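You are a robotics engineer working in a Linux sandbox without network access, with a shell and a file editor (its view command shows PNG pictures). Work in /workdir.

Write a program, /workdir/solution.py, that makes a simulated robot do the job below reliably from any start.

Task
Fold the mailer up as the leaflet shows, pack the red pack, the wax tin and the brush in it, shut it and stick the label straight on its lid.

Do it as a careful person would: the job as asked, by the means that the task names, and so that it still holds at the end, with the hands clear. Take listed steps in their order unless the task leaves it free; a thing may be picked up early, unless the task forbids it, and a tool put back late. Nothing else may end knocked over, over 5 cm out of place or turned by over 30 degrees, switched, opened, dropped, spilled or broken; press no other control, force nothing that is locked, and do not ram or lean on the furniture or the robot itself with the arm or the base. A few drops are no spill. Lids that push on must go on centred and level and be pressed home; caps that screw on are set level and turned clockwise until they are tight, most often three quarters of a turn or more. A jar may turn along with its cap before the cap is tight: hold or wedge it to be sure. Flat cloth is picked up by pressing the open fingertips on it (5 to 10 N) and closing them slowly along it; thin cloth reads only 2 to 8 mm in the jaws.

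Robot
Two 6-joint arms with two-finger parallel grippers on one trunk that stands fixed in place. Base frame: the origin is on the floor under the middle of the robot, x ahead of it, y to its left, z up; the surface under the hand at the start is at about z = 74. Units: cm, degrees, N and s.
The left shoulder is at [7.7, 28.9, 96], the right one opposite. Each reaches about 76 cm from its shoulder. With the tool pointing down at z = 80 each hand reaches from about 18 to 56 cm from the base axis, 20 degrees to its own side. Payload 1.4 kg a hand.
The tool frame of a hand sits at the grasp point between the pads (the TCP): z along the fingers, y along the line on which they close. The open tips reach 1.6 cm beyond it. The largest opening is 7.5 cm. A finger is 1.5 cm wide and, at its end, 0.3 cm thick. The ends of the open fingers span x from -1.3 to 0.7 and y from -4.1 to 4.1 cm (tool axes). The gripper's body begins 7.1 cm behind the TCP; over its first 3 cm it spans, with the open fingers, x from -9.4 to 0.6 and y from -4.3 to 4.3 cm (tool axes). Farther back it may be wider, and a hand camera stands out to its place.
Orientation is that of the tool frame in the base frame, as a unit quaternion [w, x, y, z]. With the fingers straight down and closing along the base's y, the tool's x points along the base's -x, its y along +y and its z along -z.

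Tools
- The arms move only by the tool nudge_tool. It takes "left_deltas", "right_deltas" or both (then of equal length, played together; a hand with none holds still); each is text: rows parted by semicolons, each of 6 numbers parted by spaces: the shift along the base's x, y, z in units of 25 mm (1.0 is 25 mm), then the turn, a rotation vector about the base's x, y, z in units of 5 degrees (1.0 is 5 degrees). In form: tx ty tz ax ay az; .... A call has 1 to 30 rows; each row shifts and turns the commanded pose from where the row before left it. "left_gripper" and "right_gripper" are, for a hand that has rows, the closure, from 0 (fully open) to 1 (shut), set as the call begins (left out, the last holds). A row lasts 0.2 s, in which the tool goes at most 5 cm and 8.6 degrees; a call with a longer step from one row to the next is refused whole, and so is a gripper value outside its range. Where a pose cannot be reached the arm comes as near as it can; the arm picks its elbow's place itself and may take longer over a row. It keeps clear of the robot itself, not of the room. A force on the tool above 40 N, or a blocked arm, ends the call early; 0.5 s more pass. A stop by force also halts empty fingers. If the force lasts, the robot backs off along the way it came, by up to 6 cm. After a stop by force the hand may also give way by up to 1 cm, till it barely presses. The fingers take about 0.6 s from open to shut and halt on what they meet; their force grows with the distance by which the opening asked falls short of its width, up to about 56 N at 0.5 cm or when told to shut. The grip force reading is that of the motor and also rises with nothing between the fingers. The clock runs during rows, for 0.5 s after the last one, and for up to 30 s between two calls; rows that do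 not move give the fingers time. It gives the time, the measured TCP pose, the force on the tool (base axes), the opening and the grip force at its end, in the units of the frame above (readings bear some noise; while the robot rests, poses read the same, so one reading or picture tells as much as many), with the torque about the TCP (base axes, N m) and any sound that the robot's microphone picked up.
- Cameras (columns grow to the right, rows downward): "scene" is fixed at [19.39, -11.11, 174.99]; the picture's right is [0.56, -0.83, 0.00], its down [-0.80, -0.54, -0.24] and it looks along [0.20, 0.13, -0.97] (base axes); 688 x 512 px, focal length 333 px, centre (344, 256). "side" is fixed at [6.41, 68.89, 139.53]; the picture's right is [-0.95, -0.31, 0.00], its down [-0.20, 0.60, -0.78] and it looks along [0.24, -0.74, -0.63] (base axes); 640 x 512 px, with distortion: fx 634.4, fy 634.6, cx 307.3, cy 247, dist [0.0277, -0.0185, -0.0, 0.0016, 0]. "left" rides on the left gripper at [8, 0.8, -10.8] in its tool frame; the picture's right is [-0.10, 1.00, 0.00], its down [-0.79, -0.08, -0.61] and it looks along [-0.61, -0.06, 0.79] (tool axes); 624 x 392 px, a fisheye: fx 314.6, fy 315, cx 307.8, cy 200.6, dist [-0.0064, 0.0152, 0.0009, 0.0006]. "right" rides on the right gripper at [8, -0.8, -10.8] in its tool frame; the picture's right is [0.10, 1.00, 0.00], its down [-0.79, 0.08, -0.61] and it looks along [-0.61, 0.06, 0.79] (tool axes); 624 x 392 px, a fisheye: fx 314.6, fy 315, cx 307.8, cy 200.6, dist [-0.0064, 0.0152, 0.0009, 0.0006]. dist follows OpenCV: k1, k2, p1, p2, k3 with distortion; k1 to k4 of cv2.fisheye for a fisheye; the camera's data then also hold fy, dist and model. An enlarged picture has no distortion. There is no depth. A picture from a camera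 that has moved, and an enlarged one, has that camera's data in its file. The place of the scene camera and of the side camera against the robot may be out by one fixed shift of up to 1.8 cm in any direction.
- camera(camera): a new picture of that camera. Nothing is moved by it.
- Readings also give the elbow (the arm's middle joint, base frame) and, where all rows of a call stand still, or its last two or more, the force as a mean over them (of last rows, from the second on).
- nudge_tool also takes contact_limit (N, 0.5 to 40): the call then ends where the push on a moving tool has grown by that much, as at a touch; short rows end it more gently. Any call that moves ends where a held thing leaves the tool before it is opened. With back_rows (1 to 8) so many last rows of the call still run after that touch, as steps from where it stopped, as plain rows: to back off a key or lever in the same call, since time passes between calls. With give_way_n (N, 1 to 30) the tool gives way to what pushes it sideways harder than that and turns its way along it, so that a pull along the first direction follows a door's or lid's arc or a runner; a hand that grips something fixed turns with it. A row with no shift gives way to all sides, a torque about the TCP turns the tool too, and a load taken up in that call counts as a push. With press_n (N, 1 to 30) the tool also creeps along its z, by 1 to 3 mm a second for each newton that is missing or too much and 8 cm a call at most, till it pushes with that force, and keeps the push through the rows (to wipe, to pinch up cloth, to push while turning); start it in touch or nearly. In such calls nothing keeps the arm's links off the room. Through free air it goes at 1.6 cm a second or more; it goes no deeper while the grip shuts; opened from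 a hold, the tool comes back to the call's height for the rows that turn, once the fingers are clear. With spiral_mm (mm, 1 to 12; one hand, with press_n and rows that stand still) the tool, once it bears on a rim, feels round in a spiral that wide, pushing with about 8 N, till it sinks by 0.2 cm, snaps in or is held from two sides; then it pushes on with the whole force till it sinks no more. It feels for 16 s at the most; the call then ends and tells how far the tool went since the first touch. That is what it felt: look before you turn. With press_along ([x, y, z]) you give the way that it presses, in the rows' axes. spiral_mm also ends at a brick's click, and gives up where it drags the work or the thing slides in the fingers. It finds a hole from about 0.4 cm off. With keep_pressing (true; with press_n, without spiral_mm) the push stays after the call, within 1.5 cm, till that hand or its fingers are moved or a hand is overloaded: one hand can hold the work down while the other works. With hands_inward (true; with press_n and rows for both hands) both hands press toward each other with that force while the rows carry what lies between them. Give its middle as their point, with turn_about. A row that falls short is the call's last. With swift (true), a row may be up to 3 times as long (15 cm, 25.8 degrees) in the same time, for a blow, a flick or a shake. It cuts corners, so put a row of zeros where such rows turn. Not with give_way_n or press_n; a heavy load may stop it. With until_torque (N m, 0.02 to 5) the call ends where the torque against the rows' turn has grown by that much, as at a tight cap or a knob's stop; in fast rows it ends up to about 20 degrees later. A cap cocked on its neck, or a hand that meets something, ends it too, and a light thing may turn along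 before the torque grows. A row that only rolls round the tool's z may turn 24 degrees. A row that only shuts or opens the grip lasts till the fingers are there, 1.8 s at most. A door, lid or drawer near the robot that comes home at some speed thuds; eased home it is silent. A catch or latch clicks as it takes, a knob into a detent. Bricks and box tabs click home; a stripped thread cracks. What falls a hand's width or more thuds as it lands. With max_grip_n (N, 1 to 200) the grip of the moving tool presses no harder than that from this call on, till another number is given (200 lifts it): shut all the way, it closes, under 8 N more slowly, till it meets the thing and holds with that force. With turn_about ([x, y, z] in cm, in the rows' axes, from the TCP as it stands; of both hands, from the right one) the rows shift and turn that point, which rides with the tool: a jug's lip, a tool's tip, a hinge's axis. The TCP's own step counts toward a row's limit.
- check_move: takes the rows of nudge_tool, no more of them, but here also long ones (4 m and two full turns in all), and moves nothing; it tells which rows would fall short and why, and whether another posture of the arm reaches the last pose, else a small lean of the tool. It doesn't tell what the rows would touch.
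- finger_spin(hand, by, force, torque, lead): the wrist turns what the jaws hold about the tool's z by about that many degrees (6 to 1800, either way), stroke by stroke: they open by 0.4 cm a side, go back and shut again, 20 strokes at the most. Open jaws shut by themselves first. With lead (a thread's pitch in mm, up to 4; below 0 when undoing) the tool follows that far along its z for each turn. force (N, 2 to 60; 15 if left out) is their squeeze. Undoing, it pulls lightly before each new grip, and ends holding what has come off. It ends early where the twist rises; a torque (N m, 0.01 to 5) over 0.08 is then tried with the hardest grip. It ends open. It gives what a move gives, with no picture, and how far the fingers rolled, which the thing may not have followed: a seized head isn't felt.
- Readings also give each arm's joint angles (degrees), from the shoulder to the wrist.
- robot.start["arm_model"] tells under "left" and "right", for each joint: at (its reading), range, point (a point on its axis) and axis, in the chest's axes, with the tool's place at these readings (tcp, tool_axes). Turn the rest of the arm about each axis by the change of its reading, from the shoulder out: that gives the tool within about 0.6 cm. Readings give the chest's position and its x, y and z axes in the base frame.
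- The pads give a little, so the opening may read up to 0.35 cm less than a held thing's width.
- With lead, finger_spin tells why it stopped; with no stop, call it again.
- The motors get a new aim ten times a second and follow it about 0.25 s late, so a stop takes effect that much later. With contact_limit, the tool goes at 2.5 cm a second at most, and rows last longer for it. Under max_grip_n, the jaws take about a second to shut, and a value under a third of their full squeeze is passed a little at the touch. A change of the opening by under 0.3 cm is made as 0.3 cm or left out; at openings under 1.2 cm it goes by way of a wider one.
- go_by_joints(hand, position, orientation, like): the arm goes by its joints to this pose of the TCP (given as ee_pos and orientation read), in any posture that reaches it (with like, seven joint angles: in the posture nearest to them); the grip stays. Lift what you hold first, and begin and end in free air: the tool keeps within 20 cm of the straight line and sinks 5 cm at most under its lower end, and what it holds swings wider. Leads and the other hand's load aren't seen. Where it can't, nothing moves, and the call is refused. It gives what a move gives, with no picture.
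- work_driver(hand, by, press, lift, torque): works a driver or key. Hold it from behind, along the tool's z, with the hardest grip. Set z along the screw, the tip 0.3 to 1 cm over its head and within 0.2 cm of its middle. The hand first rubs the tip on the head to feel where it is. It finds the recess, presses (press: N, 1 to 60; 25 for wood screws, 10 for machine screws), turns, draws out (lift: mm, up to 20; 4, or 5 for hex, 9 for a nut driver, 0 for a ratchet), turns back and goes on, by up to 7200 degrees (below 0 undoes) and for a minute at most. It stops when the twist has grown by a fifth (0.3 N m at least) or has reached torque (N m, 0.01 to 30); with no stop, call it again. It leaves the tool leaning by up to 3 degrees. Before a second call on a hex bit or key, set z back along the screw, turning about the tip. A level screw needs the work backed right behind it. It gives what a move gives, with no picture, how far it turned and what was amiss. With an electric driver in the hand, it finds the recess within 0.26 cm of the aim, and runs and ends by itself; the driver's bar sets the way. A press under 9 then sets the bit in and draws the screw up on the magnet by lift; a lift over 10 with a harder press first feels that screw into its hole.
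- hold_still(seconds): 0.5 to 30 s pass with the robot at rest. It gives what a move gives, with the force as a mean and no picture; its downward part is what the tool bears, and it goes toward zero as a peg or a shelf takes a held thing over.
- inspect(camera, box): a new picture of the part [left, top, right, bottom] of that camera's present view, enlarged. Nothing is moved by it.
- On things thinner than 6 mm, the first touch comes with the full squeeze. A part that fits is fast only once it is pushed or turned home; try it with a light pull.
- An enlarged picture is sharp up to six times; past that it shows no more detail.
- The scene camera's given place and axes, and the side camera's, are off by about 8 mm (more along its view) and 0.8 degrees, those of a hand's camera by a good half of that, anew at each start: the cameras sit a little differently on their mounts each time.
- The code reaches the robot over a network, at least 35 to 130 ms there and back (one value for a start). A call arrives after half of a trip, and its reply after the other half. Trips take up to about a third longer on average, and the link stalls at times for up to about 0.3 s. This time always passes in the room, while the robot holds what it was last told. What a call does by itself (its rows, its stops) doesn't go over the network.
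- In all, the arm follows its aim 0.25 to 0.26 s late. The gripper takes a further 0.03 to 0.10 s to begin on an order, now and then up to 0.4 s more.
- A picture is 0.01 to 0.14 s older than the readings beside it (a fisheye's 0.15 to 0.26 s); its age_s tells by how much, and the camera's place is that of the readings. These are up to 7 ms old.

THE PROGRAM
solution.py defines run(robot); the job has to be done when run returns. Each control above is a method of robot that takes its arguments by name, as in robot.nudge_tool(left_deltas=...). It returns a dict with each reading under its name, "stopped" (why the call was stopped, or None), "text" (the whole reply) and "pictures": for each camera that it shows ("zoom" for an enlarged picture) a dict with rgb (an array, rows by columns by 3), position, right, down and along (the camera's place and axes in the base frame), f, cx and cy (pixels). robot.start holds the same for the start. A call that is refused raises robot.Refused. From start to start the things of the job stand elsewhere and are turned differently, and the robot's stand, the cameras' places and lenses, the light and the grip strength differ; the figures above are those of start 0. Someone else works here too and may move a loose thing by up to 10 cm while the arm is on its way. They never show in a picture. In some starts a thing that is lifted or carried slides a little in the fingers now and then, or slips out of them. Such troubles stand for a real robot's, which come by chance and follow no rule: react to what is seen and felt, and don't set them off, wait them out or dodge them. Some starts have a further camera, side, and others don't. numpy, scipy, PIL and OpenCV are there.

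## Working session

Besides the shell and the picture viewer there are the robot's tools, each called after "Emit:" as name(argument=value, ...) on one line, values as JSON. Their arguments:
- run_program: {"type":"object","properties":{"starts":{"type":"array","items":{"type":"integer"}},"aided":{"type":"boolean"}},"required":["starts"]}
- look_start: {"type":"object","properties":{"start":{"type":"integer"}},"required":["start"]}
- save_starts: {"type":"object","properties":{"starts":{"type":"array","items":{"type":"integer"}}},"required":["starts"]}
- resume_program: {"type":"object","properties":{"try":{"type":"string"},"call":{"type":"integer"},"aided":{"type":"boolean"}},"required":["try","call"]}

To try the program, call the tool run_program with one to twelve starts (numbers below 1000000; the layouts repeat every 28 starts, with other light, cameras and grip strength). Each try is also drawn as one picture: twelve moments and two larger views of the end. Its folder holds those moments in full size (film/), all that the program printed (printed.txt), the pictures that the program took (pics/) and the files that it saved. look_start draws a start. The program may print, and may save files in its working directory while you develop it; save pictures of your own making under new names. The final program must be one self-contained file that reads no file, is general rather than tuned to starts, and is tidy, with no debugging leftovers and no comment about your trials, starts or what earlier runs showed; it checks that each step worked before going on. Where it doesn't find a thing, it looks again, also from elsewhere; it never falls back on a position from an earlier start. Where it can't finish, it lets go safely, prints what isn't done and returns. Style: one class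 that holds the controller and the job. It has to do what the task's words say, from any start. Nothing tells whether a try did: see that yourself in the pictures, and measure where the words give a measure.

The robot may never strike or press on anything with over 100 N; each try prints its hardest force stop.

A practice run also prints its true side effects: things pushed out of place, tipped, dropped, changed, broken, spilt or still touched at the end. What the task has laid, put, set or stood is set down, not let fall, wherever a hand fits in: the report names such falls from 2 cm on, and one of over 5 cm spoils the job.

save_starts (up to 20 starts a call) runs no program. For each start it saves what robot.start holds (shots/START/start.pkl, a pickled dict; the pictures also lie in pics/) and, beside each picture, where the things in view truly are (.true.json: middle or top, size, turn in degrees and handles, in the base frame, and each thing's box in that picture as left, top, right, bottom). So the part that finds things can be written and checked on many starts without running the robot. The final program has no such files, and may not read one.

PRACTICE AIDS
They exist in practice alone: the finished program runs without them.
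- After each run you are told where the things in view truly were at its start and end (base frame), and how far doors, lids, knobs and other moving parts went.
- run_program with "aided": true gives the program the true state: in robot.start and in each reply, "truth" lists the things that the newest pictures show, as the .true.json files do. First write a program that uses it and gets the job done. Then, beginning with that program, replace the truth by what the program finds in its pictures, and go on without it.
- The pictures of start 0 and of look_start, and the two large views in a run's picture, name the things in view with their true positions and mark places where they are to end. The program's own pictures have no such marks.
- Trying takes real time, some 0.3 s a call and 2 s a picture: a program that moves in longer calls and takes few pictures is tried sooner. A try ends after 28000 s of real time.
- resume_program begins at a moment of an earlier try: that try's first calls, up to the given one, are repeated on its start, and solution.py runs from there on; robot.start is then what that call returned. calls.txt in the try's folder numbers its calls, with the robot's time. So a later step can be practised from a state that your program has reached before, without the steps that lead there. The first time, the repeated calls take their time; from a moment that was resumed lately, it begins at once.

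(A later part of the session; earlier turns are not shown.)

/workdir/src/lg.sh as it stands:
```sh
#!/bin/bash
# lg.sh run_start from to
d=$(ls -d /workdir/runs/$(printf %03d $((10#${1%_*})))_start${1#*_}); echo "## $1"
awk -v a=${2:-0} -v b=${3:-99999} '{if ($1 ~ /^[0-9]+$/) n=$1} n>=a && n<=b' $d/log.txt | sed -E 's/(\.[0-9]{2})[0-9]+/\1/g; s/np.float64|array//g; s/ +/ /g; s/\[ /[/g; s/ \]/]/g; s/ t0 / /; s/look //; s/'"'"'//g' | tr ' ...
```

```bash
cd /workdir/src; cat ctl.py harness.py
```

```text
class Trouble(Exception):
    """A step did not work out."""


class MailerJob:
    """Drives both arms; folds, packs, shuts and labels the mailer."""

    def __init__(self, robot):
        self.robot = robot
        self.reply = robot.start
        self.arms = {name: make_arm(robot.start, name) for name in HANDS}
        self.left, self.right = self.arms.values()
        for arm in self.arms.values():
            arm.command = read_pose(robot.start, arm.name)
            arm.trim = np.zeros(6)
            arm.push = np.zeros(3)
            arm.mount = inverse(arm.command) @ camera_pose(robot.start["pictures"][arm.name])
            arm.tips = None
            arm.adrift = False
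        self.scene_error = np.eye(4)
        self.cameras = HANDS
        self.box = on_table(33, 0)
        self.folds = dict.fromkeys(PANELS, 0.0)
        self.things = {}
        self.bare = None
        self.clicked = False
        self.nip_places = {name: cycle((-0.75, -1.0, -0.5)) for name in PANELS}
        self.scan_shifts = cycle(((0, 0, 0), (0, 0, 0), (0, 5, -4), (4, -4, -2), (-4, 0, -5)))
        self.take(robot.start)

    # Motion

    def take(self, reply):
        self.reply = reply
        self.clicked |= "click" in reply.get("text", "")
        for arm in self.arms.values():
            angles = np.array(reply[arm.name + "_joint angles"])[JOINTS]
            tool, places, axes = chain(arm, angles)
            slope = np.c_[np.radians(np.cross(axes, tool[:3, 3] - places)), axes].T
            miss = difference(read_pose(reply, arm.name), tool)
            arm.angles = angles + np.clip(np.linalg.lstsq(slope, miss, rcond=1e-3)[0], -0.06, 0.06)
            arm.width = reply[arm.name + "_gripper_width"]
        return reply

    def where(self, arm):
        return true_pose(arm, arm.angles, arm.way)

    def aimed(self, arm):
        return true_pose(arm, arm.aim, 0.0)

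    def order(self, arm, aim, push):
        """The pose to command so that the arm comes to rest at `aim` and pushes with `push`."""
        tool, places, axes = chain(arm, aim)
        friction = FRICTION * vec(1, 0.3 + 0.07 * weight_torques(arm, aim)[1], 1, 1, 1, 1)
        lead = DROOP + arm.trim + arm.way * (friction + PLAY)
        angles = aim + lead + np.cross(axes, tool[:3, 3] - places) @ push / 100 / GAIN
        return chain(arm, np.clip(angles, arm.limits[:, 0] - 0.5, arm.limits[:, 1] + 0.5))[0]

    def send(self, orders, rest=2, **options):
        """Play lists of commanded poses, one list for each hand named."""
        arms = [self.arms[name] for name in orders]
        ahead = list(zip(*(poses + poses[-1:] * rest for poses in orders.values())))
        while ahead:
            rows, done, last = [], [], [arm.command for arm in arms]
            for index, poses in enumerate(ahead):
                steps = np.array([difference(*pair) for pair in zip(poses, last)])
                parts = int(max(1, np.ceil(np.linalg.norm(steps.reshape(-1, 2, 3), axis=2) / vec(4.9, 8.4)).max()))
                if len(rows) + parts > 30:
                    break
                rows, done, last = rows + [steps / parts / np.repeat([2.5, 5], 3)] * parts, done + [index] * parts, poses
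            text = {arm.name + "_deltas": ";".join(" ".join("%.5f" % x for x in row[i]) for row in rows) for i, arm in enumerate(arms)}
            try:
                reply = self.take(self.robot.nudge_tool(**text, **options))
            except self.robot.Refused as refusal:
                reply = {**self.reply, "stopped": str(refusal)}
            short = [key + " " + str(reply[key]) for key in reply if "out of reach" in key]
            if short: self.log('SHORT', short[0][-90:])
            for arm in arms:
                arm.adrift |= bool(short)
            short = [text for text in short for cm, degrees in re.findall(r"by ([\d.]+) cm and ([\d.]+) deg", text)
                     if float(cm) > 1 or float(degrees) > 12]
            for arm, commanded in zip(arms, last):
                arm.command = read_pose(reply, arm.name) if reply["stopped"] or short else commanded
            if "left the tool" in (reply["stopped"] or ""):
                row = re.search(r"row (\d+)", reply["stopped"])
                ahead = ahead[done[int(row[1]) - 1 if row else -1]:]
            elif reply["stopped"] or short:
                for arm in arms:
                    arm.aim, arm.push, arm.trim, arm.adrift = arm.angles.copy(), np.zeros(3), np.zeros(6), True
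                raise Trouble(reply["stopped"] or short[0])
            else:
                ahead = ahead[done[-1] + 1:]

    def move(self, paths, speed=8.0, push=None, grip=None, within=None, **options):
        """Lead the real tools through lists of poses, all hands in step."""
        paths = {name: [self.aimed(self.arms[name])] + (list(p) if isinstance(p, list) else [p]) for name, p in paths.items()}
        tracks = {name: [] for name in paths}
        stages = max(map(len, paths.values())) - 1
        ramp = max(np.linalg.norm((push or {}).get(name, 0) - self.arms[name].push) for name in paths) / 2.0
        for k in range(stages):
            legs = {name: (p[min(k, len(p) - 1)], p[min(k + 1, len(p) - 1)]) for name, p in paths.items()}
            gaps = {name: difference(b, a) for name, (a, b) in legs.items()}
            count = int(max(1, ramp / stages, *(np.ceil(max(np.linalg.norm(g[:3]) / (0.2 * speed), np.linalg.norm(g[3:]) / min(7.5, 1.2 * speed)))
                                 for g in gaps.values())))
            for name in paths:
                tracks[name] += [shifted(legs[name][0], gaps[name] * (i + 1) / count) for i in range(count)]
        aims = {}
        for name, track in tracks.items():
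            aims[name] = [self.arms[name].aim]
            for goal in track:
                aim, miss = solve(self.arms[name], goal, aims[name][-1])
                if miss > 0.5:
                    raise Trouble("the %s arm cannot reach %s %s" % (name, goal[:3, 3].round(), aim.round()))
                aims[name].append(aim)
        self.play(aims, push, grip, within, **options)

    def play(self, aims, push=None, grip=None, within=None, **options):
        """Lead the arms through lists of joint angles."""
        orders = {}
        for name in aims:
            arm = self.arms[name]
            pushes = np.linspace(arm.push, (push or {}).get(name, np.zeros(3)), len(aims[name]))
            orders[name] = []
            for aim, arm.push in zip(aims[name][1:], pushes[1:]):
                way = np.clip(arm.way + (aim - arm.aim) / 0.1, -1, 1)
                arm.trim *= np.exp(-np.abs(aim - arm.aim) / 8 - np.abs(way - arm.way))
                arm.aim, arm.way = aim, way
                orders[name].append(self.order(arm, aim, arm.push))
            arm.adrift |= arm.push.any()
        options.update({name + "_gripper": float(np.clip(1 - width / 7.5, 0, 1)) for name, width in (grip or {}).items()})
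        self.send(orders, **options)
        if within:
            self.settle(list(aims), within)

    def settle(self, names, within):
        """In free air, correct the commands till the tools rest where they should."""
        for _ in range(3):
            orders = {}
            for name in names:
                arm = self.arms[name]
                if np.linalg.norm(difference(self.aimed(arm), self.where(arm))[:3]) > within:
                    miss = arm.aim + PLAY * arm.way - arm.angles
                    off = np.abs(miss) > vec(0.15, 0.2, 0.2, 0.35, 0.4, 0.8)
                    same = miss * arm.way > 0
                    arm.trim = np.where(off, np.where(same, arm.trim + 0.8 * miss, -0.1 * np.sign(miss)), arm.trim)
                    arm.way = np.where(off, np.sign(miss), arm.way)
                    orders[name] = [self.order(arm, arm.aim, arm.push)]
            if not orders:
                break
            self.send(orders)

    def urge(self, goals, most=16, axes=(0, 0, 1), rounds=6, **options):
        """Bring hands to poses against a resistance along the given axes, pushing harder where they fall short."""
        push = {name: self.arms[name].push for name in goals}
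        for _ in range(rounds):
            self.move(goals, 4, push, **options)
            misses = {name: (goal - self.where(self.arms[name]))[:3, 3] * axes for name, goal in goals.items()}
            push = {name: np.clip(push[name] + np.clip(2.6 * miss, -3, 3), -most, (most, most, 0)) for name, miss in misses.items()}
            if all(np.linalg.norm(push[name] - self.arms[name].push) < 0.9 for name in goals):
                break

    def postures(self, arm, goal, slack=0.4):
        """Joint angles that reach the goal, or None."""
        wrist = carry(goal, (-4.4, 0, -16.6)) - arm.points[0]
        seed = vec(np.degrees(np.arctan2(wrist[1], wrist[0])), 25, 100, 45, 90, 0)
        halfway = shifted(goal, difference(true_pose(arm, seed, 0.0), goal) / 2)
        angles, miss = solve(arm, goal, solve(arm, halfway, seed)[0])
        return angles if miss < slack else None

    def route(self, arm, goal, width, extra):
        """Joint angles along a way to the goal that keeps clear of everything known."""
        end = self.postures(arm, goal)
        if end is None:
            raise Trouble("the %s arm cannot reach %s" % (arm.name, goal[:3, 3].round()))
        obstacles = self.obstacles(arm)
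        wide = max(arm.width, width or 0)
        nodes = [arm.aim, end]
        ends = [(self.aimed(arm), room(arm, arm.aim, wide, obstacles)), (goal, room(arm, end, wide, obstacles))]

        def marks(angles):
            return carry(chain(arm, angles)[0], [(0, 0, 0), (10, 0, -12), (-9, 0, -8)])

        def free(a, b):
            count = int(max(np.abs(b - a) @ vec(0.7, 0.5, 0.5, 0.4, 0.3, 0.2) / 2.0, 2))
            for share in np.random.default_rng(0).permutation(np.arange(1, count + 1) / count):
                angles = a + (b - a) * share
                due = min(gap - 0.25 + 0.15 * np.linalg.norm(marks(angles) - marks(node), axis=1).min() for node, (_, gap) in zip(nodes, ends))
                if room(arm, angles, wide, obstacles) < min(2.0 + extra, due):
                    return False
            return True

        known, rng = {}, np.random.default_rng(1)
        for attempt in range(6):
            for node, (frame, _) in zip(nodes[:2], ends):
                steps = [np.r_[UP * rise - back * frame[:3, 2], 0, 0, 0] for rise, back in ((6, 0), (14, 0), (24, 0), (0, 7), (8, 8))]
                if attempt > 1:
                    steps = rng.normal((-2, 6 * arm.side, 12, 0, -10, 0), (7, 10, 8, 15, 15, 25), (8, 6))
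                nodes += [solve(arm, shifted(frame, step), node)[0] for step in steps if attempt]
            flat = np.array([marks(node).ravel() for node in nodes])
            cost = cdist(flat, flat) + 0.1 * cdist(nodes, nodes) + 5
            while True:
                for (i, j), passable in known.items():
                    cost[i, j] = cost[j, i] = cost[i, j] * passable
                before = dijkstra(cost, indices=1, return_predecessors=True)[1]
                if before[0] < 0:
                    break
                route = [0]
                while route[-1] != 1:
                    route.append(before[route[-1]])
                legs = list(zip(route, route[1:]))
                if all(known[leg] if leg in known else known.setdefault(leg, free(nodes[leg[0]], nodes[leg[1]])) for leg in legs):
                    aims = [arm.aim]
                    for i, j in legs:
                        count = int(max(np.linalg.norm(marks(nodes[i]) - marks(nodes[j]), axis=1).max() / 2.6, np.abs(nodes[i] - nodes[j]).max() / 7)) + 1
                        aims += [*np.linspace(nodes[i], nodes[j], count + 1)[1:], nodes[j]]
                    return aims
        raise Trouble("no clear way for the %s arm to %s" % (arm.name, goal[:3, 3].round()))

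    def anchor(self, arm):
        """Name the commanded pose outright, as it is in doubt after a push or a move that fell short."""
        command = self.order(arm, arm.aim, np.zeros(3))
        x, y, z, w = Rotation.from_matrix(command[:3, :3]).as_quat().tolist()
        with suppress(self.robot.Refused):
            self.take(self.robot.go_by_joints(hand=arm.name, position=command[:3, 3].tolist(), orientation=[w, x, y, z],
                                              like=list(self.reply[arm.name + "_joint angles"])))
            arm.command, arm.push, arm.adrift = command, np.zeros(3), False

    def relax(self, arm):
        """End a push, and leave the hand where it is."""
        arm.aim, arm.push, arm.adrift = arm.angles - PLAY * arm.way, np.zeros(3), True
        self.anchor(arm)
        if arm.adrift:
            self.go(arm, self.aimed(arm), rest=0)

    def travel(self, arm, goal, grip=None, extra=0.0, **options):
        for attempt in range(3):
            if arm.adrift or np.linalg.norm((self.where(arm) - self.aimed(arm))[:3, 3]) > 1.3:
                self.anchor(arm)
            aims = self.route(arm, goal, grip, extra + attempt)
            try:
                return self.play({arm.name: aims}, grip=None if grip is None else {arm.name: grip}, **options)
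            except Trouble:
                if attempt == 2:
                    raise

    def obstacles(self, arm, but=None):
        other = self.other(arm)
        found = [balls(block((15.5, 13, 10, 7, 4), np.arange(-42, 42, 2), (80.2, 82.7, 85.2)), 2),
                 balls(block(6, (-30, 30), (88, 92, 96)), 7.5), arm_balls(other, other.angles), hand_balls(self.where(other))]
        if "label feeder" not in self.things:
            found.append(balls(block(np.arange(20, 60, 4), np.arange(-40, 56, 4), TABLE + 3), 4.7))
        found.append(balls(self.mailer_points(self.box), CARD / 2))
        return np.vstack(found + [balls(carry(frame, solid_points(name)), 0.3) for name, frame in self.things.items() if name != but])

    def other(self, arm):
        return self.left if arm is self.right else self.right

    def at(self, point, rotation, tip=TIP):
        return self.box @ tip_at(point, rotation, tip)

    def go(self, arm, path, speed=12, press=None, grip=None, **options):
        """Move one hand; `press` is a downward force, or a force in the mailer's frame."""
        push = None if press is None else {arm.name: -UP * press if np.isscalar(press) else self.box[:3, :3] @ press}
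        self.move({arm.name: path}, speed, push, None if grip is None else {arm.name: grip}, **options)

    def jaws(self, arm, width, force=200):
        """Set the opening; under a force limit the fingers are slow, so wait till they stand."""
        for rest in (4, 5, 4, 4):
            before = arm.width
            self.move({arm.name: self.aimed(arm)}, push={arm.name: arm.push}, grip={arm.name: width}, max_grip_n=force, rest=rest)
            if force == 200 or arm.width < width + 0.35 or before - arm.width < 0.9:
                break

    def rise(self, arm, height):
        if arm.push.any():
            self.go(arm, pose(0.7 * UP) @ self.where(arm), speed=3, rest=0)
        self.go(arm, pose(height * UP) @ self.aimed(arm))

    def park(self, arm):
        self.travel(arm, pose((32, 40 * arm.side, 97), lean(arm, 50, 5)), 7.5, max_grip_n=200)


import pickle, glob, time, traceback
np.set_printoptions(precision=2,suppress=True,linewidth=200)
TM={}
class Dev(MailerJob):
    def __init__(s,robot,resume=None):
        MailerJob.__init__(s,SimpleNamespace(start=pickle.load(open('/workdir/runs/%s/start.pkl'%resume[0],'rb'))) if resume else robot); s.n=0; s.truth={}; s.fresh={}; s.told={}; s.tbox=None; s.start0=None
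        class W:
            start=robot.start
            def __getattr__(w,k):
                f=getattr(robot,k)
                if k=='Refused': return f
                def g(**a):
                    s.n+=1; t=time.time(); r=f(**a); TM[k]=round(TM.get(k,0)+time.time()-t,1); s.note(r)
                    for l in r['text'].split('\n'):
                        if 'heard' in l: s.log('SOUND',l[:80])
                    return r
                return g
        s.robot=W(); s.note(robot.start)
        if resume:
            d='/workdir/runs/'+resume[0]
            s.__dict__.update(pickle.load(open(d+'/state%d.pkl'%resume[1],'rb'))); s.left,s.right=s.arms.values(); s.take(robot.start); [a.__dict__.setdefault('adrift',True) for a in s.arms.values()]
            W.start=pickle.load(open(d+'/start.pkl','rb'))
        pickle.dump(dict(W.start),open('start.pkl','wb'))
    def save(s):
        pickle.dump({k:v for k,v in s.__dict__.items() if k not in('robot','reply') and not callable(v)},open('state%d.pkl'%s.n,'wb'))
    def log(s,*a):
        with open('log.txt','a') as f: print(s.n,*a,file=f)
    def note(s,r):
        F={t['name']:t for t in r.get('truth') or []}; s.fresh.update(F); s.truth.update(F)
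        if 'mailer' in F: s.tbox=on_table(*F['mailer']['centre'][:2],F['mailer']['yaw']+90)
        elif all('mailer %s wall top'%h in F for h in HANDS):
            a,c=[np.array(F['mailer %s wall top'%h]['centre']) for h in HANDS]; d=a-c
            if min(a[2],c[2])>80: s.tbox=on_table(*(a+c)[:2]/2,np.degrees(np.arctan2(-d[0],d[1])))
    def view(s,name,*a,**k):
        v=MailerJob.view(s,name,*a,**k)
        with open('views.pkl','ab') as f: pickle.dump(dict(n=s.n,name=name,picture={**v.picture,'rgb':cv2.imencode('.jpg',v.picture['rgb'][...,::-1],[1,95,cv2.IMWRITE_JPEG_SAMPLING_FACTOR,0x111111])[1]},camera=v.camera,seen=np.packbits(v.seen>0),box=s.box,folds=dict(s.folds),things=dict(s.things),tbox=s.tbox,truth=s.truth,fresh=s.fresh,asked=getattr(s,'asked',None),G=getattr(s,'G',None)),f)
        return v
    def ts(s):
        F={n[7:]:t['now'] for n,t in s.truth.items() if 'now' in t}; m=s.fresh.get('mailer',{})
        return '%s t%s '%(place_of(s.G@s.tbox).round(1),m.get('tilt','?'))+' '.join(''.join(w[0] for w in n.split()).upper()+'=%.0f'%a for n,a in sorted(F.items()) if abs(a-s.told.get(n,0))>1.9 and not s.told.update({n:a}))
    def peek(s,tag):
        if not s.PEEK: return
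        s.fresh={}
        for c in HANDS: s.view(c)
        s.log(tag,s.left.width,s.right.width,s.ts()); s.save()
    PEEK=True
    def fine(s,tag,h='right'):
        for c in ('scene',h): s.view(c)
        s.log(tag,s.left.width,s.right.width,[s.truth['mailer '+n]['now'] for n in ('front wall','back wall',h+' outer wall',h+' wall top',h+' inner wall')],'t',s.truth['mailer']['tilt'],*[carry(inverse(s.box)@s.where(a),TIP).round(1) for a in s.arms.values()]); s.save()
    def look(s,*names,**k):
        s.fresh={}; s.asked=names
        try: fit=MailerJob.look(s,*names,**k)
        finally: s.asked=None
        ab=lambda n:''.join(w[0] for w in n.split()).upper()
        if s.tbox is None: s.log('look',place_of(s.box).round(1),'s%.2f'%fit.share,*['%s=%.0f'%(ab(n),a) for n,a in s.folds.items() if abs(a-s.told.get(n,0))>3 and not s.told.update({n:a})])
        else:
            T={n[7:]:t['now'] for n,t in s.fresh.items() if 'now' in t}; e=place_of(inverse(s.G@s.tbox)@s.box)
            s.log('look',s.ts(),*['ERR',e.round(1)]*bool(np.abs(e/(.45,.45,2.5)).max()>1),*['s%.2f'%fit.share]*bool(fit.share<.85),*['%s?%.0f/%.0f'%(ab(n),s.folds[n],a) for n,a in T.items() if abs(s.folds[n]-a)>(4 if n in names+('back wall',) else 15)])
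        s.save()
    MAXT=3
    def calibrate(s):
        MailerJob.calibrate(s); s.G=s.box@inverse(s.tbox) if s.tbox is not None else None
    def send(s,orders,*a,**k):
        try: return MailerJob.send(s,orders,*a,**k)
        except Trouble as e: s.log('STOP',s.left.angles[2].round(),s.right.angles[2].round(),[f.name for f in traceback.extract_stack()[-7:-2]]); raise
def _init(e,*a):
    Exception.__init__(e,*a)
    with open('log.txt','a') as f: print('  Trouble',str(e)[:100],traceback.extract_stack()[-3].name,file=f)
    TM['tr']=TM.get('tr',0)+1
    if TM['tr']>Dev.MAXTR: raise RuntimeError('too many troubles')
Dev.MAXTR=4
Trouble.__init__=_init
def run(robot):
    try: go(robot)
    except Exception as e: print('FAILED',repr(e)[:200],[(f.name,f.lineno) for f in traceback.extract_tb(e.__traceback__)[1:]])
    print(TM,round(time.process_time()))
```

```bash
cd /workdir/src; cat fold.py
```

```text
    # Moves on the mailer, all in its own frame

    def insist(self, name, least, step, tries, *loose):
        """Repeat a step till the named fold is over `least` degrees; the `loose` folds are measured anew after each try."""
        for _ in range(tries):
            if self.folds[name] > least:
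                return
            try:
                step()
            except Trouble:
                self.withdraw()
            self.retry(partial(self.look, *loose))
        if self.folds[name] <= least:
            raise Trouble("the %s is not folded" % name)

    def retry(self, step, tries=3):
        """Repeat a step that checks itself till it runs through."""
        for left in range(tries)[::-1]:
            try:
                return step()
            except Trouble:
                if not left:
                    raise
                self.withdraw()
                with suppress(Trouble):
                    self.look()

    def let_go(self, arm, width=3.5, back=0.0, up=0.0):
        self.relax(arm)
        self.jaws(arm, width)
        self.go(arm, pose(up * UP) @ self.aimed(arm) @ pose(-back * UP))

    def withdraw(self):
        for move in (lambda arm: self.let_go(arm, max(3.0, arm.width + 1), 2, 4), self.stand_by):
            for arm in self.arms.values():
                try:
                    move(arm)
                except Trouble:
                    self.take(self.robot.nudge_tool(**{arm.name + "_deltas": ";".join(["0 %.1f 0.6 0 0 0" % (0.2 * arm.side)] * 3)}))
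                    arm.command, arm.aim = read_pose(self.reply, arm.name), arm.angles.copy()

    def stand_by(self, arm):
        """Put a hand beside the mailer, where its camera overlooks it."""
        self.travel(arm, pose((max(self.box[0, 3], 34), self.box[1, 3] + 20 * arm.side, TABLE + 19), lean(arm, 80, 15)))

    def overlook(self, *names):
        for arm in self.arms.values():
            self.stand_by(arm)
        self.look(*names)

    def slide(self, place):
        """Slide the blank, or the shut mailer, to a place under the fingertips of both hands."""
        flat, angles = [(0.5, 14.5, 0.4)], (60, 22, 8)
        if self.folds["lid"] > 60:
            flat, angles = [(0, 8.5, LID + 0.1)], (20, 18, 8)
        elif max(self.folds.values()) < 20:
            flat += [(9, 12.5, 0.4), (18, 12, 0.4)]
        points = {name: min((vec(u, arm.side * v, z) for u, v, z in flat), key=lambda point: abs(carry(self.box, point)[0] - 34))
                  for name, arm in self.arms.items()}

        def spots(height=0):
            return {name: self.at(points[name] + height * UP, lean(arm, *angles), (0.3, 0, 1.55)) for name, arm in self.arms.items()}

        for name, goal in spots(2.5 + self.folds["base"] / 9).items():
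            self.travel(self.arms[name], goal, 0, max_grip_n=200)
        self.move(spots(), 3, dict.fromkeys(HANDS, -10 * UP))
        start = place_of(self.box)
        place = place + np.clip(place - start, (-1.3, -1.3, 0), (0, 1.3, 0))
        for stage in np.linspace(start, place, int(np.abs(place - start) @ vec(0.2, 0.2, 0.05)) + 2)[1:]:
            self.box = on_table(*stage)
            self.urge(spots(), 8, (1, 1, 0), 2)
        self.urge(spots(), 8, (1, 1, 0), 3)
        self.log('slid', place)
        self.move({name: pose(0.6 * UP) @ self.where(arm) for name, arm in self.arms.items()}, 3, rest=0)
        self.move(spots(9))
        self.look()

    def pin(self, arm, u, v, force, angles=(90, 20), width=0):
        """Hold the blank down under the fingertips."""
        spot = self.at((u, arm.side * v, 0.5), lean(arm, *angles))
        self.travel(arm, pose(UP * (1.5 + (5.65 - u) * max(0, self.folds["base"]) / 45)) @ spot, width, max_grip_n=200)
        self.go(arm, spot, 3, force)

    def nip(self, arm, name, along, rotation):
        """Lift a flat flap off the table: pinch it between its edge and its hinge, and tip the hand inward."""
        panel = PANELS[name]
        width, inward = panel.length + 1.25, -np.sign(rotation[:, 1] @ panel.out)
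        inner, outer = vec(0.5, inward * width / 2, 1.6), vec(0.5, -inward * width / 2, 1.6)

        def spot(distance, z, tilt, tip=inner):
            return self.at(beside(panel, along, distance, z), turn(-panel.axis * tilt) @ rotation, tip)

        def felt(tip):
            point = carry(inverse(self.box) @ self.where(arm), tip)
            return (point - panel.point) @ panel.out, point[2]

        wanted = aim = next(self.nip_places[name])
        self.travel(arm, spot(panel.length + 1, 3, 8, outer), width, max_grip_n=200)
        self.go(arm, spot(panel.length + 1, 0.8, 8, outer), within=0.25)
        self.go(arm, spot(panel.length + 1, -0.2, 8, outer), 3, 5)
        table = felt(outer)[1]
        for _ in range(4):
            self.go(arm, spot(aim, table + 0.9, -1), 3)
            self.go(arm, spot(aim, table + 0.2, -1), 3, 6)
            landed, card = felt(inner)
            self.log('touch', aim, landed, card - table)
            if abs(landed - wanted) < 0.22:
                break
            aim += 0.8 * (wanted - landed)
        self.go(arm, spot(aim, card - 0.1, np.degrees((card - table) / width)), 3, 20)
        self.log('nip', name, felt(inner)[0])
        self.go(arm, self.aimed(arm), press=20, grip=panel.length - 0.25, max_grip_n=8, rest=5)
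        pivot = carry(self.aimed(arm), (0.5, inward * arm.width / 2, 1.6))
        self.go(arm, [about(pivot, self.box[:3, :3] @ panel.axis * tilt) @ self.aimed(arm) for tilt in np.linspace(6, 39, 6)], press=12, rest=0)
        self.jaws(arm, 7.5)
        self.rise(arm, 2)
        self.go(arm, spot(aim, 8, 0))

    def sweep_ear(self, arm):
        """With the blank held down, get a fingertip under a raised back ear and lay it right over."""
        name, other = arm.name + " back ear", self.other(arm)
        panel = PANELS[name]

        def spot(x, z, roll):
            return self.at(beside(panel, (8.5, 0), x, z + 0.3 + roll / 250), lean(arm, 0, 25, roll))

        rising = [(panel.length - 0.7, 0.5)] + [panel.length * cos_sin(angle) - (0.8, 0.5) for angle in (20, 35, 50, 65, 78)]
        rising = rising[min(3, int(max(0, self.folds[name] - 20) / 15)):]
        laying = [spot(*(3.65 * cos_sin(angle) + (0, 0.5)), 5) for angle in np.linspace(110, 174, 5)]
        self.travel(arm, spot(rising[0][0] + 1.9, 4, 30), 0, max_grip_n=200)
        self.pin(other, 2.5, 8, 16, (50, 26, 8))
        self.go(arm, spot(rising[0][0] + 1.9, rising[0][1] - 0.1, 30), within=0.2)
        self.go(arm, [spot(*point, 30) for point in rising] + [spot(-0.6, 3.65, 18)] + laying, 5)
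        self.go(arm, laying[-1], press=2 + 5 * (self.folds[name] > 60), rest=3)
        self.go(arm, laying[::-1] + [spot(2.5, 4, 5), spot(3, 9, 5)])
        self.rise(other, 9)

    def fold_back_ear(self, arm):
        name = arm.name + " back ear"

        def step():
            self.arrange("back ears")
            if self.folds[name] < 6:
                self.stand_by(self.other(arm))
                self.nip(arm, name, (8, 0), lean(arm, 0, 10))
            else:
                self.sweep_ear(arm)

        self.insist(name, 82, step, 8, name)

    def reach_of(self, arm, spot, tilts):
        """The last of the tilts at which the arm still reaches `spot(tilt)` with some to spare."""
        angles, last = arm.aim, tilts[0]
        for tilt in tilts:
            angles, miss = solve(arm, spot(tilt + 3), angles)
            if miss > 0.1 or angles[2] > max(152, arm.aim[2]) or clearance(arm.side, spot(tilt), 1, CHEST) < 2:
                break
            last = tilt
        return last

    def sweep_front(self, arm):
        """Hook one finger under the raised front wall and stand it up; with the other finger on the base, lay it right over."""
        other, panel = self.other(arm), PANELS["front wall"]

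        def spot(x, z, tilt, finger=3.75):
            return self.at(beside(panel, (0, 3 * arm.side), x, z + CARD), turn((0, tilt, 0)) @ lean(arm, 90, 28), (0.5, -arm.side * finger, 1.6))

        rising = [(4.9, 0.05, -25), (3.6, 2, -25), (2.3, 3.2, -20), (0.8, 3.9, -10), (-0.5, 4.2, 0)]
        rising = rising[int(np.clip((self.folds["front wall"] - 15) / 20, 0, 3)):]
        x, z, tilt = rising[0]
        self.travel(arm, spot(x + 2.2, z + 3, tilt), 7.5, max_grip_n=200)
        self.pin(other, 2.7, 8, 22, (90, 34), 4.2)
        self.go(arm, spot(x + 2.2, z, tilt), within=0.2)
        self.go(arm, [spot(*point) for point in rising], 5, (2, 0, 0), rest=0)
        self.urge({arm.name: spot(*rising[-1])}, 7, (1, 1, 0), 3)
        top = self.reach_of(arm, lambda tilt: spot(-7.3, 0, tilt, -3.75), range(22, 35, 3))
        self.urge({arm.name: spot(-7.3, 0.8, top, -3.75)}, 7, (1, 1, 0), 3)
        self.go(arm, spot(-7.3, -0.1, top, -3.75), 3, (3, 0, -24))
        landed = carry(inverse(self.box) @ self.where(arm), (0.5, arm.side * 3.75, 1.6))[0] + 5.65
        self.peek('stood %.1f %d' % (landed, top))
        if landed < 6.4:
            raise Trouble("the front wall did not give way")
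        self.go(arm, spot(-landed, -0.1, top, -3), 2, (5, 0, -24), 6, max_grip_n=25)
        self.rise(other, 9)
        for width, tilt, rest in ((5, top - 2, 4), (landed - 3.6, top - 2, 10), (landed - 4.1, top - 5, 24)):
            self.go(arm, spot(-landed, -0.1, tilt, -width / 2), 2, (5, 0, -24), width, rest=rest)
        self.peek('laid')
        self.go(arm, spot(-landed, -0.1, 22, -3.75), 4, 10, 7.5)
        self.go(arm, [spot(0.5, 4, 20), spot(2, 4.5, 0), spot(2, 9, 0)], 6)

    def front_spot(self, arm, z, tilt):
        return self.box @ about(PANELS["front wall"].point, (0, tilt, 0)) @ tip_at((-5.65, arm.side * 5.2, z), lean(arm, 90, 35))

    def held(self, arm, least, most):
        self.log('held', arm.name, arm.width)
        if not least < arm.width < most:
            raise Trouble("the %s hand does not hold what it should" % arm.name)

    def fold_front_wall(self):
        def step():
            self.prepare_front()
            arm = self.right if self.box[1, 3] > -2 else self.left
            self.stand_by(self.other(arm))
            if self.folds["front wall"] < 8:
                self.nip(arm, "front wall", (0, 6.5 * arm.side), lean(arm, 90, 18))
            else:
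                self.sweep_front(arm)

        self.insist("front wall", 73, step, 10, "front wall")
        with suppress(Trouble):
            self.insist("front wall", 80.5, step, 3, "front wall")

    def fold_front_ear(self, arm):
        """While the other hand holds the front wall, wrap its ear around with one finger and pinch the fold."""
        name, other = arm.name + " front ear", self.other(arm)

        def spot(u, v, z=2.6):
            return self.at((u, arm.side * v, z), lean(arm, 90, 40), (-1, arm.side * 2.3, 1.55))

        def step():
            self.prepare_front()
            self.travel(arm, spot(-8.5, 11.8, 10), 4.6, max_grip_n=200)
            self.travel(other, self.front_spot(other, 9, -6), 4, max_grip_n=200, within=0.25)
            self.go(other, self.front_spot(other, 3.2, -6))
            self.jaws(other, 0, 30)
            self.held(other, 0.1, 0.7)
            self.go(other, self.aimed(other), press=3)
            self.go(arm, spot(-8.5, 11.8), within=0.3)
            self.go(arm, [spot(-5, 11.8), spot(-3.2, 11.2), spot(-2.7, 9.5), spot(-3, 7.8), spot(-3.3, 6.9)], 5)
            self.jaws(arm, 0, 20)
            self.held(arm, 0.38, 1.6)
            self.folds[name] = 95
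            self.jaws(arm, 4.6)
            self.go(arm, [spot(-2.9, 9), spot(-2.9, 11.2), spot(-2.9, 11.2, 10)], 8)
            self.go(other, self.front_spot(other, 3.2, 5), 4, (1, 0, -5))
            self.let_go(other, up=8)

        self.insist(name, 82, step, 4, "front wall")

    def ear_spot(self, arm, wall, ear, level):
        """The pose of a hand on a back ear at these angles; it points straight down where the wall stands at `level`."""
        name = arm.name + " back ear"
        upright = panel_frame(name, {"back wall": level, name: 90})
        grasp = inverse(self.box @ upright) @ self.at(carry(upright, (8.4, arm.side * 12.4, 0.15)), lean(arm))
        return self.box @ panel_frame(name, {"back wall": wall, name: ear}) @ grasp

    def take_ear(self, arm, pitch):
        """Take a back ear as a handle, at this pitch or the least that can be reached; gives the `level` of the hold."""
        for level in self.folds["back wall"] - pitch - np.arange(0, 40, 3):
            spot = self.ear_spot(arm, self.folds["back wall"], np.clip(self.folds[arm.name + " back ear"], 80, 94), level)
            angles = self.postures(arm, pose(4 * UP) @ spot, 0.1)
            if angles is not None and angles[2] > 35:
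                break
        self.travel(arm, pose(4 * UP) @ spot, 4, max_grip_n=200, within=0.25)
        self.go(arm, spot, 6)
        self.jaws(arm, 0)
        self.log('level', level)
        self.held(arm, 0.1, 0.7)
        return level

    def turn_back(self, arm, angle, level, press=4):
        self.go(arm, [self.ear_spot(arm, stage, 88, level) for stage in np.linspace(self.folds["back wall"], angle, 8)[1:]], 4, press)
        self.folds["back wall"] = angle - 3

    def crease_back(self, arm):
        """While the other hand pins the blank, turn the back wall up by its ear as far as this arm can, and ease it back."""
        level = self.take_ear(arm, -26)
        top = self.reach_of(arm, lambda angle: self.ear_spot(arm, angle, 88, level), np.linspace(level + 10, min(92, level + 49), 16))
        self.turn_back(arm, top, level)
        self.peek('top')
        self.turn_back(arm, 0.6 * top, level)
        self.let_go(arm, 3.5, 2, 4)
        self.stand_by(arm)
        self.look()

    def wall_spot(self, arm, u, z, pitch):
        return self.at((u, arm.side * 9.4, z), lean(arm, 0, pitch))

    def stand_back(self, arm, angle):
        """Stand the back wall up hand over hand, and end with this hand holding it at an angle."""
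        other = self.other(arm)
        self.stand_by(other)
        self.pin(arm, -2.5, 14.5, 8)
        self.look()
        level = self.take_ear(other, -14)
        self.turn_back(other, min(level + 48, 64), level)
        self.rise(arm, 9)
        self.look()
        level = self.take_ear(arm, self.folds["back wall"] - 50)
        self.let_go(other, 3.5, 5, 2)
        self.turn_back(arm, angle, level)
        self.look()
        self.log('miss', angle, 0)
        self.folds["back wall"] = 87

    def square_up(self, arm):
        """Bring the back wall just short of upright, and end with this hand holding it by its ear, the fingertips on the base."""
        other, spot, angle = self.other(arm), partial(self.wall_spot, arm, pitch=42), 88
        for slack in (2.4, 3, 4.5):
            self.stand_back(other, angle)
            self.travel(arm, spot(1, 9), 3.5, max_grip_n=200, within=0.25)
            self.go(arm, spot(2.4, 1.1), 6, within=0.2)
            self.go(arm, spot(2.4, 0.7), 3, 10, 1.5)
            self.jaws(arm, 0)
            self.held(arm, 0.1, 0.7)
            self.let_go(other, 3.5, 5, 2)
            self.stand_by(other)
            self.look("front wall")
            miss = 86 - self.folds["back wall"]
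            if abs(miss) < slack:
                return
            self.log('redo', miss)
            angle += np.clip(0.6 * miss, -2.5, 2.5)
            self.withdraw()
            self.look()
        raise Trouble("the back wall is not upright")

    def side_spot(self, arm, v, z, roll, pitch=32, u=-1.3, width=0.0):
        return self.at((u, arm.side * v, z), lean(arm, 0, pitch, roll), (0.3, arm.side * width / 2, 1.55))

    def curl_side(self, arm):
        """The other hand tilts the mailer by its far side; this one scoops the flat side up and curls it over the ears."""
        other, spot = self.other(arm), partial(self.side_spot, arm)
        hold = self.aimed(other)
        self.travel(arm, spot(24.5, 4, 42, 10), 0, max_grip_n=200)
        self.go(arm, spot(24.5, 1.2, 42, 10), within=0.25)
        self.go(other, self.box @ about(vec(0, other.side * 10, 0), (9 * arm.side, 0, 0)) @ inverse(self.box) @ hold, 3)
        self.go(arm, [spot(20.5, 1.4, 42, 10), spot(20.3, 3.5, 42, 10)], 5)
        self.go(other, hold, press=8)
        self.go(arm, [spot(18, 7.3, 42, 12), spot(14.5, 9.9, 38, 25), spot(10, 11.6, 35), spot(7, 10.8, 25), spot(5, 8.5, 18)], 5)
        self.go(arm, [spot(v, z, 18) for v, z in ((4.4, 6.6), (4.4, 5.3), (4.9, 4.2), (5.6, 3.3))], 4, 2)
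        self.peek('curled')
        self.go(arm, [spot(4.9, 4.5, 18), spot(5, 8, 18), spot(9, 10.5, 25), spot(17, 10.5, 30, 20), spot(21, 9, 35, 16)], 6)

    def jaw_spot(self, arm, v, z, roll, width=1.0):
        return self.side_spot(arm, v, z, roll, 16 if v > 15 else 24, -1.2 - width / 4, width)

    def clamp_side(self, arm):
        """Stand a curled side up with one finger, and bring its inner wall down with the other."""
        jaw = partial(self.jaw_spot, arm, width=5)
        self.travel(arm, jaw(21, 7, 35), 5, max_grip_n=200)
        self.go(arm, jaw(17, 4, 35), within=0.25)
        self.go(arm, [jaw(13.5, 4.2, 35), jaw(11.2, 5, 30), jaw(9.9, 4.6, 20)], 5)
        for width, z in ((4.7, 4.2), (3.9, 3.3), (2.9, 2.7), (2, 2.2)):
            self.urge({arm.name: jaw(10, z, 0, width=width)}, 8, rounds=3, grip={arm.name: width}, max_grip_n=14)

    def seat_tabs(self, arm):
        """Squeeze the foot of the inner wall over the slots, and draw it down till its tabs click."""
        for force in (28, 36, 45):
            self.go(arm, self.jaw_spot(arm, 10, 1.7, 10), 3, grip=1.8, max_grip_n=force)
            self.jaws(arm, 0, force)
            self.held(arm, 0.6, 3)
            self.go(arm, self.jaw_spot(arm, 10, 1.7, -6), 3, grip=0, rest=4)
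            self.log('squeezed', arm.width)
            self.jaws(arm, 0, force / 2 if arm.width < 1.3 else force)
            self.go(arm, self.jaw_spot(arm, 10, 0.7, -1), 3, 0.55 * force, rest=4)
            if self.clicked:
                break
            self.peek('no click')
            self.relax(arm)
            self.jaws(arm, arm.width + 0.7)

    def fold_side(self, arm):
        """While the other hand holds the far side, roll this side over its ears till its tabs are home."""
        parts, self.clicked = [arm.name + part for part in (" outer wall", " wall top", " inner wall")], False
        standing = 0
        for _ in range(4):
            with suppress(Trouble):
                if self.folds[parts[0]] < 40:
                    self.curl_side(arm)
                    self.folds.update(zip(parts, (50, 50, 15)))
                if self.folds[parts[0]] < 80:
                    self.clamp_side(arm)
                else:
                    self.straddle(arm)
                self.folds.update(zip(parts, (90, 81, 99)))
                self.seat_tabs(arm)
            self.let_go(arm, 4, up=8)
            self.stand_by(arm)
            if self.clicked:
                self.look(parts[0])
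            if not self.clicked or self.folds[parts[0]] < 80:
                self.look(*parts, guesses=((52, 35, 71), (52, 36, 36), (90, 81, 99), (10, 5, 5)))
            for force in (16, 28):
                if self.folds[parts[0]] > 80 and not self.clicked:
                    self.press_ridge(arm, force)
            standing += self.folds[parts[0]] > 84
            if self.folds[parts[0]] > 80 and (self.clicked or standing > 2):
                self.folds.update(zip(parts, (90, 81, 99)))
                self.let_go(self.other(arm), 3.5, 3, 5)
                self.stand_by(self.other(arm))
                return self.look()
        raise Trouble("the %s side is not locked" % arm.name)

    def straddle(self, arm):
        self.travel(arm, self.wall_spot(arm, -2, 9, 30), 4, max_grip_n=200, within=0.25)
        self.go(arm, self.wall_spot(arm, -0.7, 2.6, 30), 6)

    def press_ridge(self, arm, force):
        self.travel(arm, self.at((-1.4, arm.side * 9.3, 9), lean(arm, 90, 8)), 2.5, max_grip_n=200)
        self.go(arm, pose(-1.5 * UP) @ self.aimed(arm), within=0.2)
        self.go(arm, pose(-0.8 * UP) @ self.aimed(arm), 3, force)
        self.rise(arm, 4)
        self.stand_by(arm)

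    def take_side(self, stage):
        """Take the finished right side, draw the mailer to its place for a stage and hold it down there."""
        arm, place = self.right, self.make_room(stage)
        self.straddle(arm)
        self.jaws(arm, 0)
        self.held(arm, 0.5, 1.5)
        grasp, stages = inverse(self.box) @ self.aimed(arm), np.linspace(place_of(self.box), place, 5)
        self.box = on_table(*place)
        self.go(arm, [on_table(*stage) @ grasp for stage in stages], 5, 1)
        self.go(arm, self.aimed(arm), press=8)
        self.look()

    def prepare_front(self):
        """Bring the front wall into reach; if the leaflet leaves no room for that, crease the back wall so that the lid stands up."""
        for _ in range(3):
            wall, cramped = self.folds["back wall"], self.choose_place("front")[0] > 4
            if self.folds["base"] < 8 and (wall > 31 or wall < 5 and not cramped):
                break
            self.arrange("back wall")
            arm = self.right if self.box[1, 3] > 0 else self.left
            self.stand_by(arm)
            self.pin(self.other(arm), 0, 14.5, 6, (80, 20))
            self.look()
            self.crease_back(arm)
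            self.rise(self.other(arm), 9)
        self.arrange("front")

    def arrange(self, stage):
        for _ in range(3):
            place = self.make_room(stage)
            if np.allclose(place, place_of(self.box)):
                break
            self.slide(place)

    def fold_right_side(self):
        if self.folds["right outer wall"] < 20:
            self.arrange("right side")
        self.square_up(self.left)
        self.fold_side(self.right)

    def fold_left_side(self):
        self.take_side("left side")
        self.fold_side(self.left)

    def fold_up(self):
        for arm in self.arms.values():
            self.fold_back_ear(arm)
        self.fold_front_wall()
        for arm in self.arms.values():
            self.fold_front_ear(arm)
        self.retry(self.fold_right_side, 4)
        self.retry(self.fold_left_side)
```

```bash
cd /workdir/src; cat see.py; ./lg.sh 132_11 535 600
```

```text
    # Seeing

    def view(self, name, points=None):
        """A new picture of a camera, enlarged around the points if any are given."""
        hidden = [cloud for arm in self.arms.values() for cloud in robot_cover(arm, self.where(arm), arm.name == name)]
        if name in HANDS:
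            return make_view(self.robot.camera(camera=name)["pictures"][name], self.camera(self.arms[name]), hidden)
        if points is None:
            picture = self.robot.camera(camera=name)["pictures"][name]
        else:
            whole = self.robot.start["pictures"][name]
            pixels = project(whole, self.scene_error @ camera_pose(whole), points)
            size = vec(*whole["rgb"].shape[1::-1])
            low = np.clip(pixels.min(0) - 0.05 * whole["f"], 0, size - 60)
            high = np.clip(pixels.max(0) + 0.05 * whole["f"], low + 60, size)
            picture = self.robot.inspect(camera=name, box=[int(x) for x in (*low, *high)])["pictures"]["zoom"]
        return make_view(picture, self.scene_error @ camera_pose(picture), hidden)

    def camera(self, arm):
        return self.where(arm) @ shifted(arm.mount, arm.errors[6:12])

    def look(self, *names, guesses=((),)):
        """Measure where the mailer is and how it is folded; the named folds have been worked on, and may be as in one of the guesses."""
        views = [self.view(name, self.mailer_points(self.box)) for name in self.cameras]
        guesses = [{**self.folds, **dict(zip(names, guess))} for guess in guesses]
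        place, names = place_of(self.box), ("base", "back wall", *names)
        fit = max((fit_mailer(views, [place], folds, names) for folds in guesses), key=lambda fit: fit.share)
        if fit.share < 0.8:
            places = place + block((0, -5, 5, -10, 10), (0, -5, 5, -10, 10), (0, -20, 20))
            names += ("front wall", "left outer wall", "right outer wall", "lid")
            fit = max(fit, fit_mailer(views, places, guesses[0], names), key=lambda fit: fit.share)
        if fit.share < 0.55 or fit.count < 40:
            raise Trouble("the mailer cannot be made out")
        self.box, self.folds = fit.box, fit.folds
        return fit

    def find_blank(self):
        self.folds = dict.fromkeys(PANELS, 0.0)
        for arm in self.arms.values():
            arm.errors = ERROR_MEAN
            self.travel(arm, pose((33, 30 * arm.side, 97), lean(arm, 60, 3)), 7.5)
        places = block(np.arange(20, 51, 5), np.arange(-15, 26, 5), np.arange(-40, 41, 20))
        self.box = on_table(*search_mailer([self.view(name) for name in ("scene", *HANDS)], places, self.folds))

    def calibrate(self):
        """Learn the errors of both arms and their cameras from views of the flat blank."""
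        self.find_blank()
        sightings, pictures, rims = [], {name: [] for name in HANDS}, mailer_rims({})
        for arm, poses in ((self.left, STUDY_POSES), (self.right, STUDY_POSES), (self.left, STUDY_POSES[1:3])):
            self.park(self.other(arm))
            middle = vec(max(self.box[0, 3], 31), arm.side * max(arm.side * self.box[1, 3], -11), TABLE)
            for x, y, z, *angles in poses:
                try:
                    self.travel(arm, pose(middle + (x, arm.side * y, z), lean(arm, *angles)))
                except Trouble:
                    continue
                view = self.view(arm.name)
                fit = place_camera(view, carry(self.box, rims), 10 if len(pictures[arm.name]) < 2 else 4)
                if fit.count > 50 and fit.share > 0.8:
                    doubt = 0.1 * np.linalg.inv(fit.weight + 1e-4 * np.eye(6)) + np.diag(np.repeat([0.05, 0.1], 3) ** 2)
                    sightings.append((arm, arm.angles, arm.way, inverse(self.box) @ fit.camera, np.linalg.cholesky(np.linalg.inv(doubt)).T))
                    pictures[arm.name].append(view.picture)
                    if len(pictures[arm.name]) in (1, 2, 3, 6):
                        self.solve_errors(sightings)
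            if len(pictures[arm.name]) < 7 or sightings[-1][0] is not arm:
                raise Trouble("the %s camera did not see the mailer well enough" % arm.name)
            arm.tips = find_fingertips(pictures[arm.name], shifted(arm.mount, arm.errors[6:12]))
            misfit = self.solve_errors(sightings)
        self.log('calibrated', misfit, len(sightings))
        if misfit > 2:
            raise Trouble("the views of the mailer do not agree")
        self.calibrate_scene()
        self.park(self.left)
        self.calibrate_scene()

    def calibrate_scene(self):
        rims = carry(self.box, mailer_rims(self.folds))
        view = self.view("scene", rims[:, 0])
        fit = place_camera(view, rims, 2)
        self.log('scene', fit.count, fit.share, fit.terms)
        if fit.count > 100 and fit.share > 0.8:
            self.scene_error = fit.camera @ inverse(camera_pose(view.picture))
            self.cameras = ("scene", *HANDS)

    def solve_errors(self, sightings):
        loads = [weight_torques(arm, angles) for arm, angles, *_ in sightings]

        def misses(terms):
            box, errors = on_table(*terms[:3]), dict(zip(HANDS, terms[3:].reshape(2, -1)))
            found = [(errors[name] - ERROR_MEAN) / ERROR_SPREAD for name in HANDS]
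            mounts = {name: shifted(arm.mount, errors[name][6:12]) for name, arm in self.arms.items()}
            for (arm, angles, way, camera, weight), load in zip(sightings, loads):
                found.append(weight @ difference(true_pose(arm, angles, way, errors[arm.name], load) @ mounts[arm.name], box @ camera))
            for name, arm in self.arms.items():
                if arm.tips is not None:
                    found.append((project(self.robot.start["pictures"][name], mounts[name], FINGER_ENDS) - arm.tips).ravel())
            return np.concatenate(found)

        best = least_squares(misses, np.r_[place_of(self.box), self.left.errors, self.right.errors], loss="soft_l1", f_scale=2, ftol=1e-3)
        self.box, (self.left.errors, self.right.errors) = on_table(*best.x[:3]), best.x[3:].reshape(2, -1)
        return np.sqrt(np.mean(best.fun ** 2))

    def scan(self, arm):
        """Views of this arm's half of the table, each time from somewhat other places."""
        views, aside = [], pose(next(self.scan_shifts))
        for x, y, yaw in SURVEY_POSES:
            with suppress(Trouble):
                self.travel(arm, pose((x, y * arm.side, 95), lean(arm, yaw, 10)) @ aside, 7.5, max_grip_n=200)
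                views.append(self.view(arm.name))
        if self.folds["back wall"] > 80:
            self.hover(arm, carry(self.box, (-1, 0, 3)))
            views.append(self.view(arm.name))
        self.park(arm)
        return views

    def survey(self):
        """Find the label feeder, the leaflet and the things to pack."""
        views = self.scan(self.left) + self.scan(self.right) + [self.view(name) for name in self.cameras[:-2]]
        left = GRID[..., 1] > self.box[1, 3] + 8
        for name in ("label feeder", *ITEMS):
            frame = find_thing(views, name, ~left if name in ITEMS else left & (GRID[..., 0] > 22))
            if frame is not None:
                self.things[name] = frame
        if "label feeder" not in self.things:
            raise Trouble("the label feeder was not found")
        loose = [self.mailer_points(self.box)] + [carry(self.things[name], solid_points(name)) for name in ITEMS if name in self.things]
        self.bare = (top_view(views, "table", 0) > 0.5) | (KDTree(np.vstack(loose)).query(GRID)[0] < 2)
        self.things["leaflet"] = find_leaflet(views, self.box)
        self.sight_feeder()
        self.park(self.left)

    def hover(self, arm, point):
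        """Bring a hand over a point, with its camera on it."""
        obstacles, heading = self.obstacles(arm), heading_of(point - arm.points[0])
        for distance in (11, 17):
            for yaw, pitch in ((0, np.clip(point[0] - 42, 5, 25)), (40, 5), (80, 5), (0, 40), (40, -15), (80, -15)):
                rotation = lean(arm, yaw - arm.side * heading, pitch)
                goal = pose(point - rotation @ (-0.5, 0, distance), rotation)
                angles = self.postures(arm, goal)
                if angles is not None and angles[2] < 140 and room(arm, angles, 7.5, obstacles) > 2:
                    return self.travel(arm, goal, 7.5, max_grip_n=200)

    def has_moved(self, name):
        """Whether the right hand's camera misses an item at the place where it was seen."""
        frame, share = fit_solid([self.view("right")], name, [place_of(self.things[name])])
        self.log('there', name, round(share, 2), (frame - self.things[name])[:2, 3].round(1))
        return share < 0.12 or np.linalg.norm((frame - self.things[name])[:2, 3]) > 1.2

    def locate(self, name):
        """Look at an item from close by; if it is not there any more, look for it all over the table."""
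        arm = self.right
        for _ in range(4):
            frame = None
            if name in self.things:
                self.hover(arm, carry(self.things[name], UP))
                frame = find_thing([self.view(arm.name)], name, np.linalg.norm(GRID - self.things[name][:3, 3], axis=-1) < 14)
            if frame is not None and np.hypot(*(frame - self.things[name])[:2, 3]) < 2.5:
                self.things[name] = frame
                return
            self.things.pop(name, None)
            if frame is None:
                frame = find_thing(self.scan(arm) + [self.view(camera) for camera in self.cameras[:-2]], name, True)
            if frame is not None:
                self.things[name] = frame
        raise Trouble("the %s was not found" % name)
## 132_11
539 [39.6 -5.4 -2.8] |539 DONE folding the mailer|543 [39.6 -5.4 -2.8] |548 there red pack 0.92 [0.1 0.]|550 table [-0.3 -0. -0.1]|553 held right 4.44|560 held right 4.44|566 [39.3 -4.7 -4.8] |571 there wax tin 0.81 [0.1 -0.1]|573 table [0. 0.1 -0.1]|576 held right 4.86|578 SOUND heard: thud|582 held right 0.0| Trouble the right hand does not hold what it should carry_item| Trouble the wax tin was not found carry_item|
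```

```bash
cd /workdir/runs/132_start11; ls | head -20; sed -n '574,584p' calls.txt | cut -c1-260; cat printed.txt | tail; grep -l thud /workdir/runs/1[0-3]*/log.txt; grep -c "left the tool" /workdir/runs/13[02]*/calls.txt
```

```text
calls.txt
film
film.png
log.txt
pics
printed.txt
solution.py
start.pkl
state137.pkl
state171.pkl
state187.pkl
state205.pkl
state218.pkl
state237.pkl
state252.pkl
state271.pkl
state289.pkl
state308.pkl
state325.pkl
state333.pkl
574 1001.2 s go_by_joints
575 1003.8 s nudge_tool
576 1005.6 s nudge_tool
577 1007.2 s nudge_tool
578 1010.8 s nudge_tool
579 1017.0 s nudge_tool
580 1019.2 s nudge_tool
581 1020.8 s nudge_tool
582 1022.5 s nudge_tool
583 1024.7 s nudge_tool
584 1026.5 s nudge_tool
Stopped: the wax tin was not found. Not done: packing it, shutting it, labelling it.
801 1369
{'nudge_tool': 1105.9, 'camera': 140.5, 'tr': 5, 'inspect': 16.6, 'go_by_joints': 37.5} 55
/workdir/runs/132_start11/log.txt
/workdir/runs/130_start0/calls.txt:0
/workdir/runs/130_start1/calls.txt:0
/workdir/runs/130_start13/calls.txt:0
/workdir/runs/130_start18/calls.txt:0
/workdir/runs/130_start21/calls.txt:0
/workdir/runs/130_start22/calls.txt:0
/workdir/runs/130_start23/calls.txt:0
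/workdir/runs/130_start24/calls.txt:0
/workdir/runs/130_start25/calls.txt:0
/workdir/runs/130_start26/calls.txt:0
/workdir/runs/130_start27/calls.txt:0
/workdir/runs/130_start8/calls.txt:0
/workdir/runs/132_start10/calls.txt:0
/workdir/runs/132_start11/calls.txt:0
/workdir/runs/132_start14/calls.txt:0
/workdir/runs/132_start15/calls.txt:0
/workdir/runs/132_start16/calls.txt:0
/workdir/runs/132_start19/calls.txt:0
/workdir/runs/132_start3/calls.txt:0
/workdir/runs/132_start4/calls.txt:0
/workdir/runs/132_start5/calls.txt:0
/workdir/runs/132_start6/calls.txt:0
/workdir/runs/132_start7/calls.txt:0
/workdir/runs/132_start9/calls.txt:0
```

```bash
cd /workdir/runs; for d in $(grep -l thud 1[0-3]*/log.txt 0[89]*/log.txt); do echo "## $d"; grep -B3 -A2 thud $d | cut -c1-100 | tr '\n' '|'; echo; done
```

```text
## 132_start11/log.txt
571 there wax tin 0.81 [ 0.1 -0.1]|573 table [ 0.   0.1 -0.1]|576 held right 4.86|578 SOUND heard: thud|582 held right 0.0|  Trouble the right hand does not hold what it should carry_item|
```

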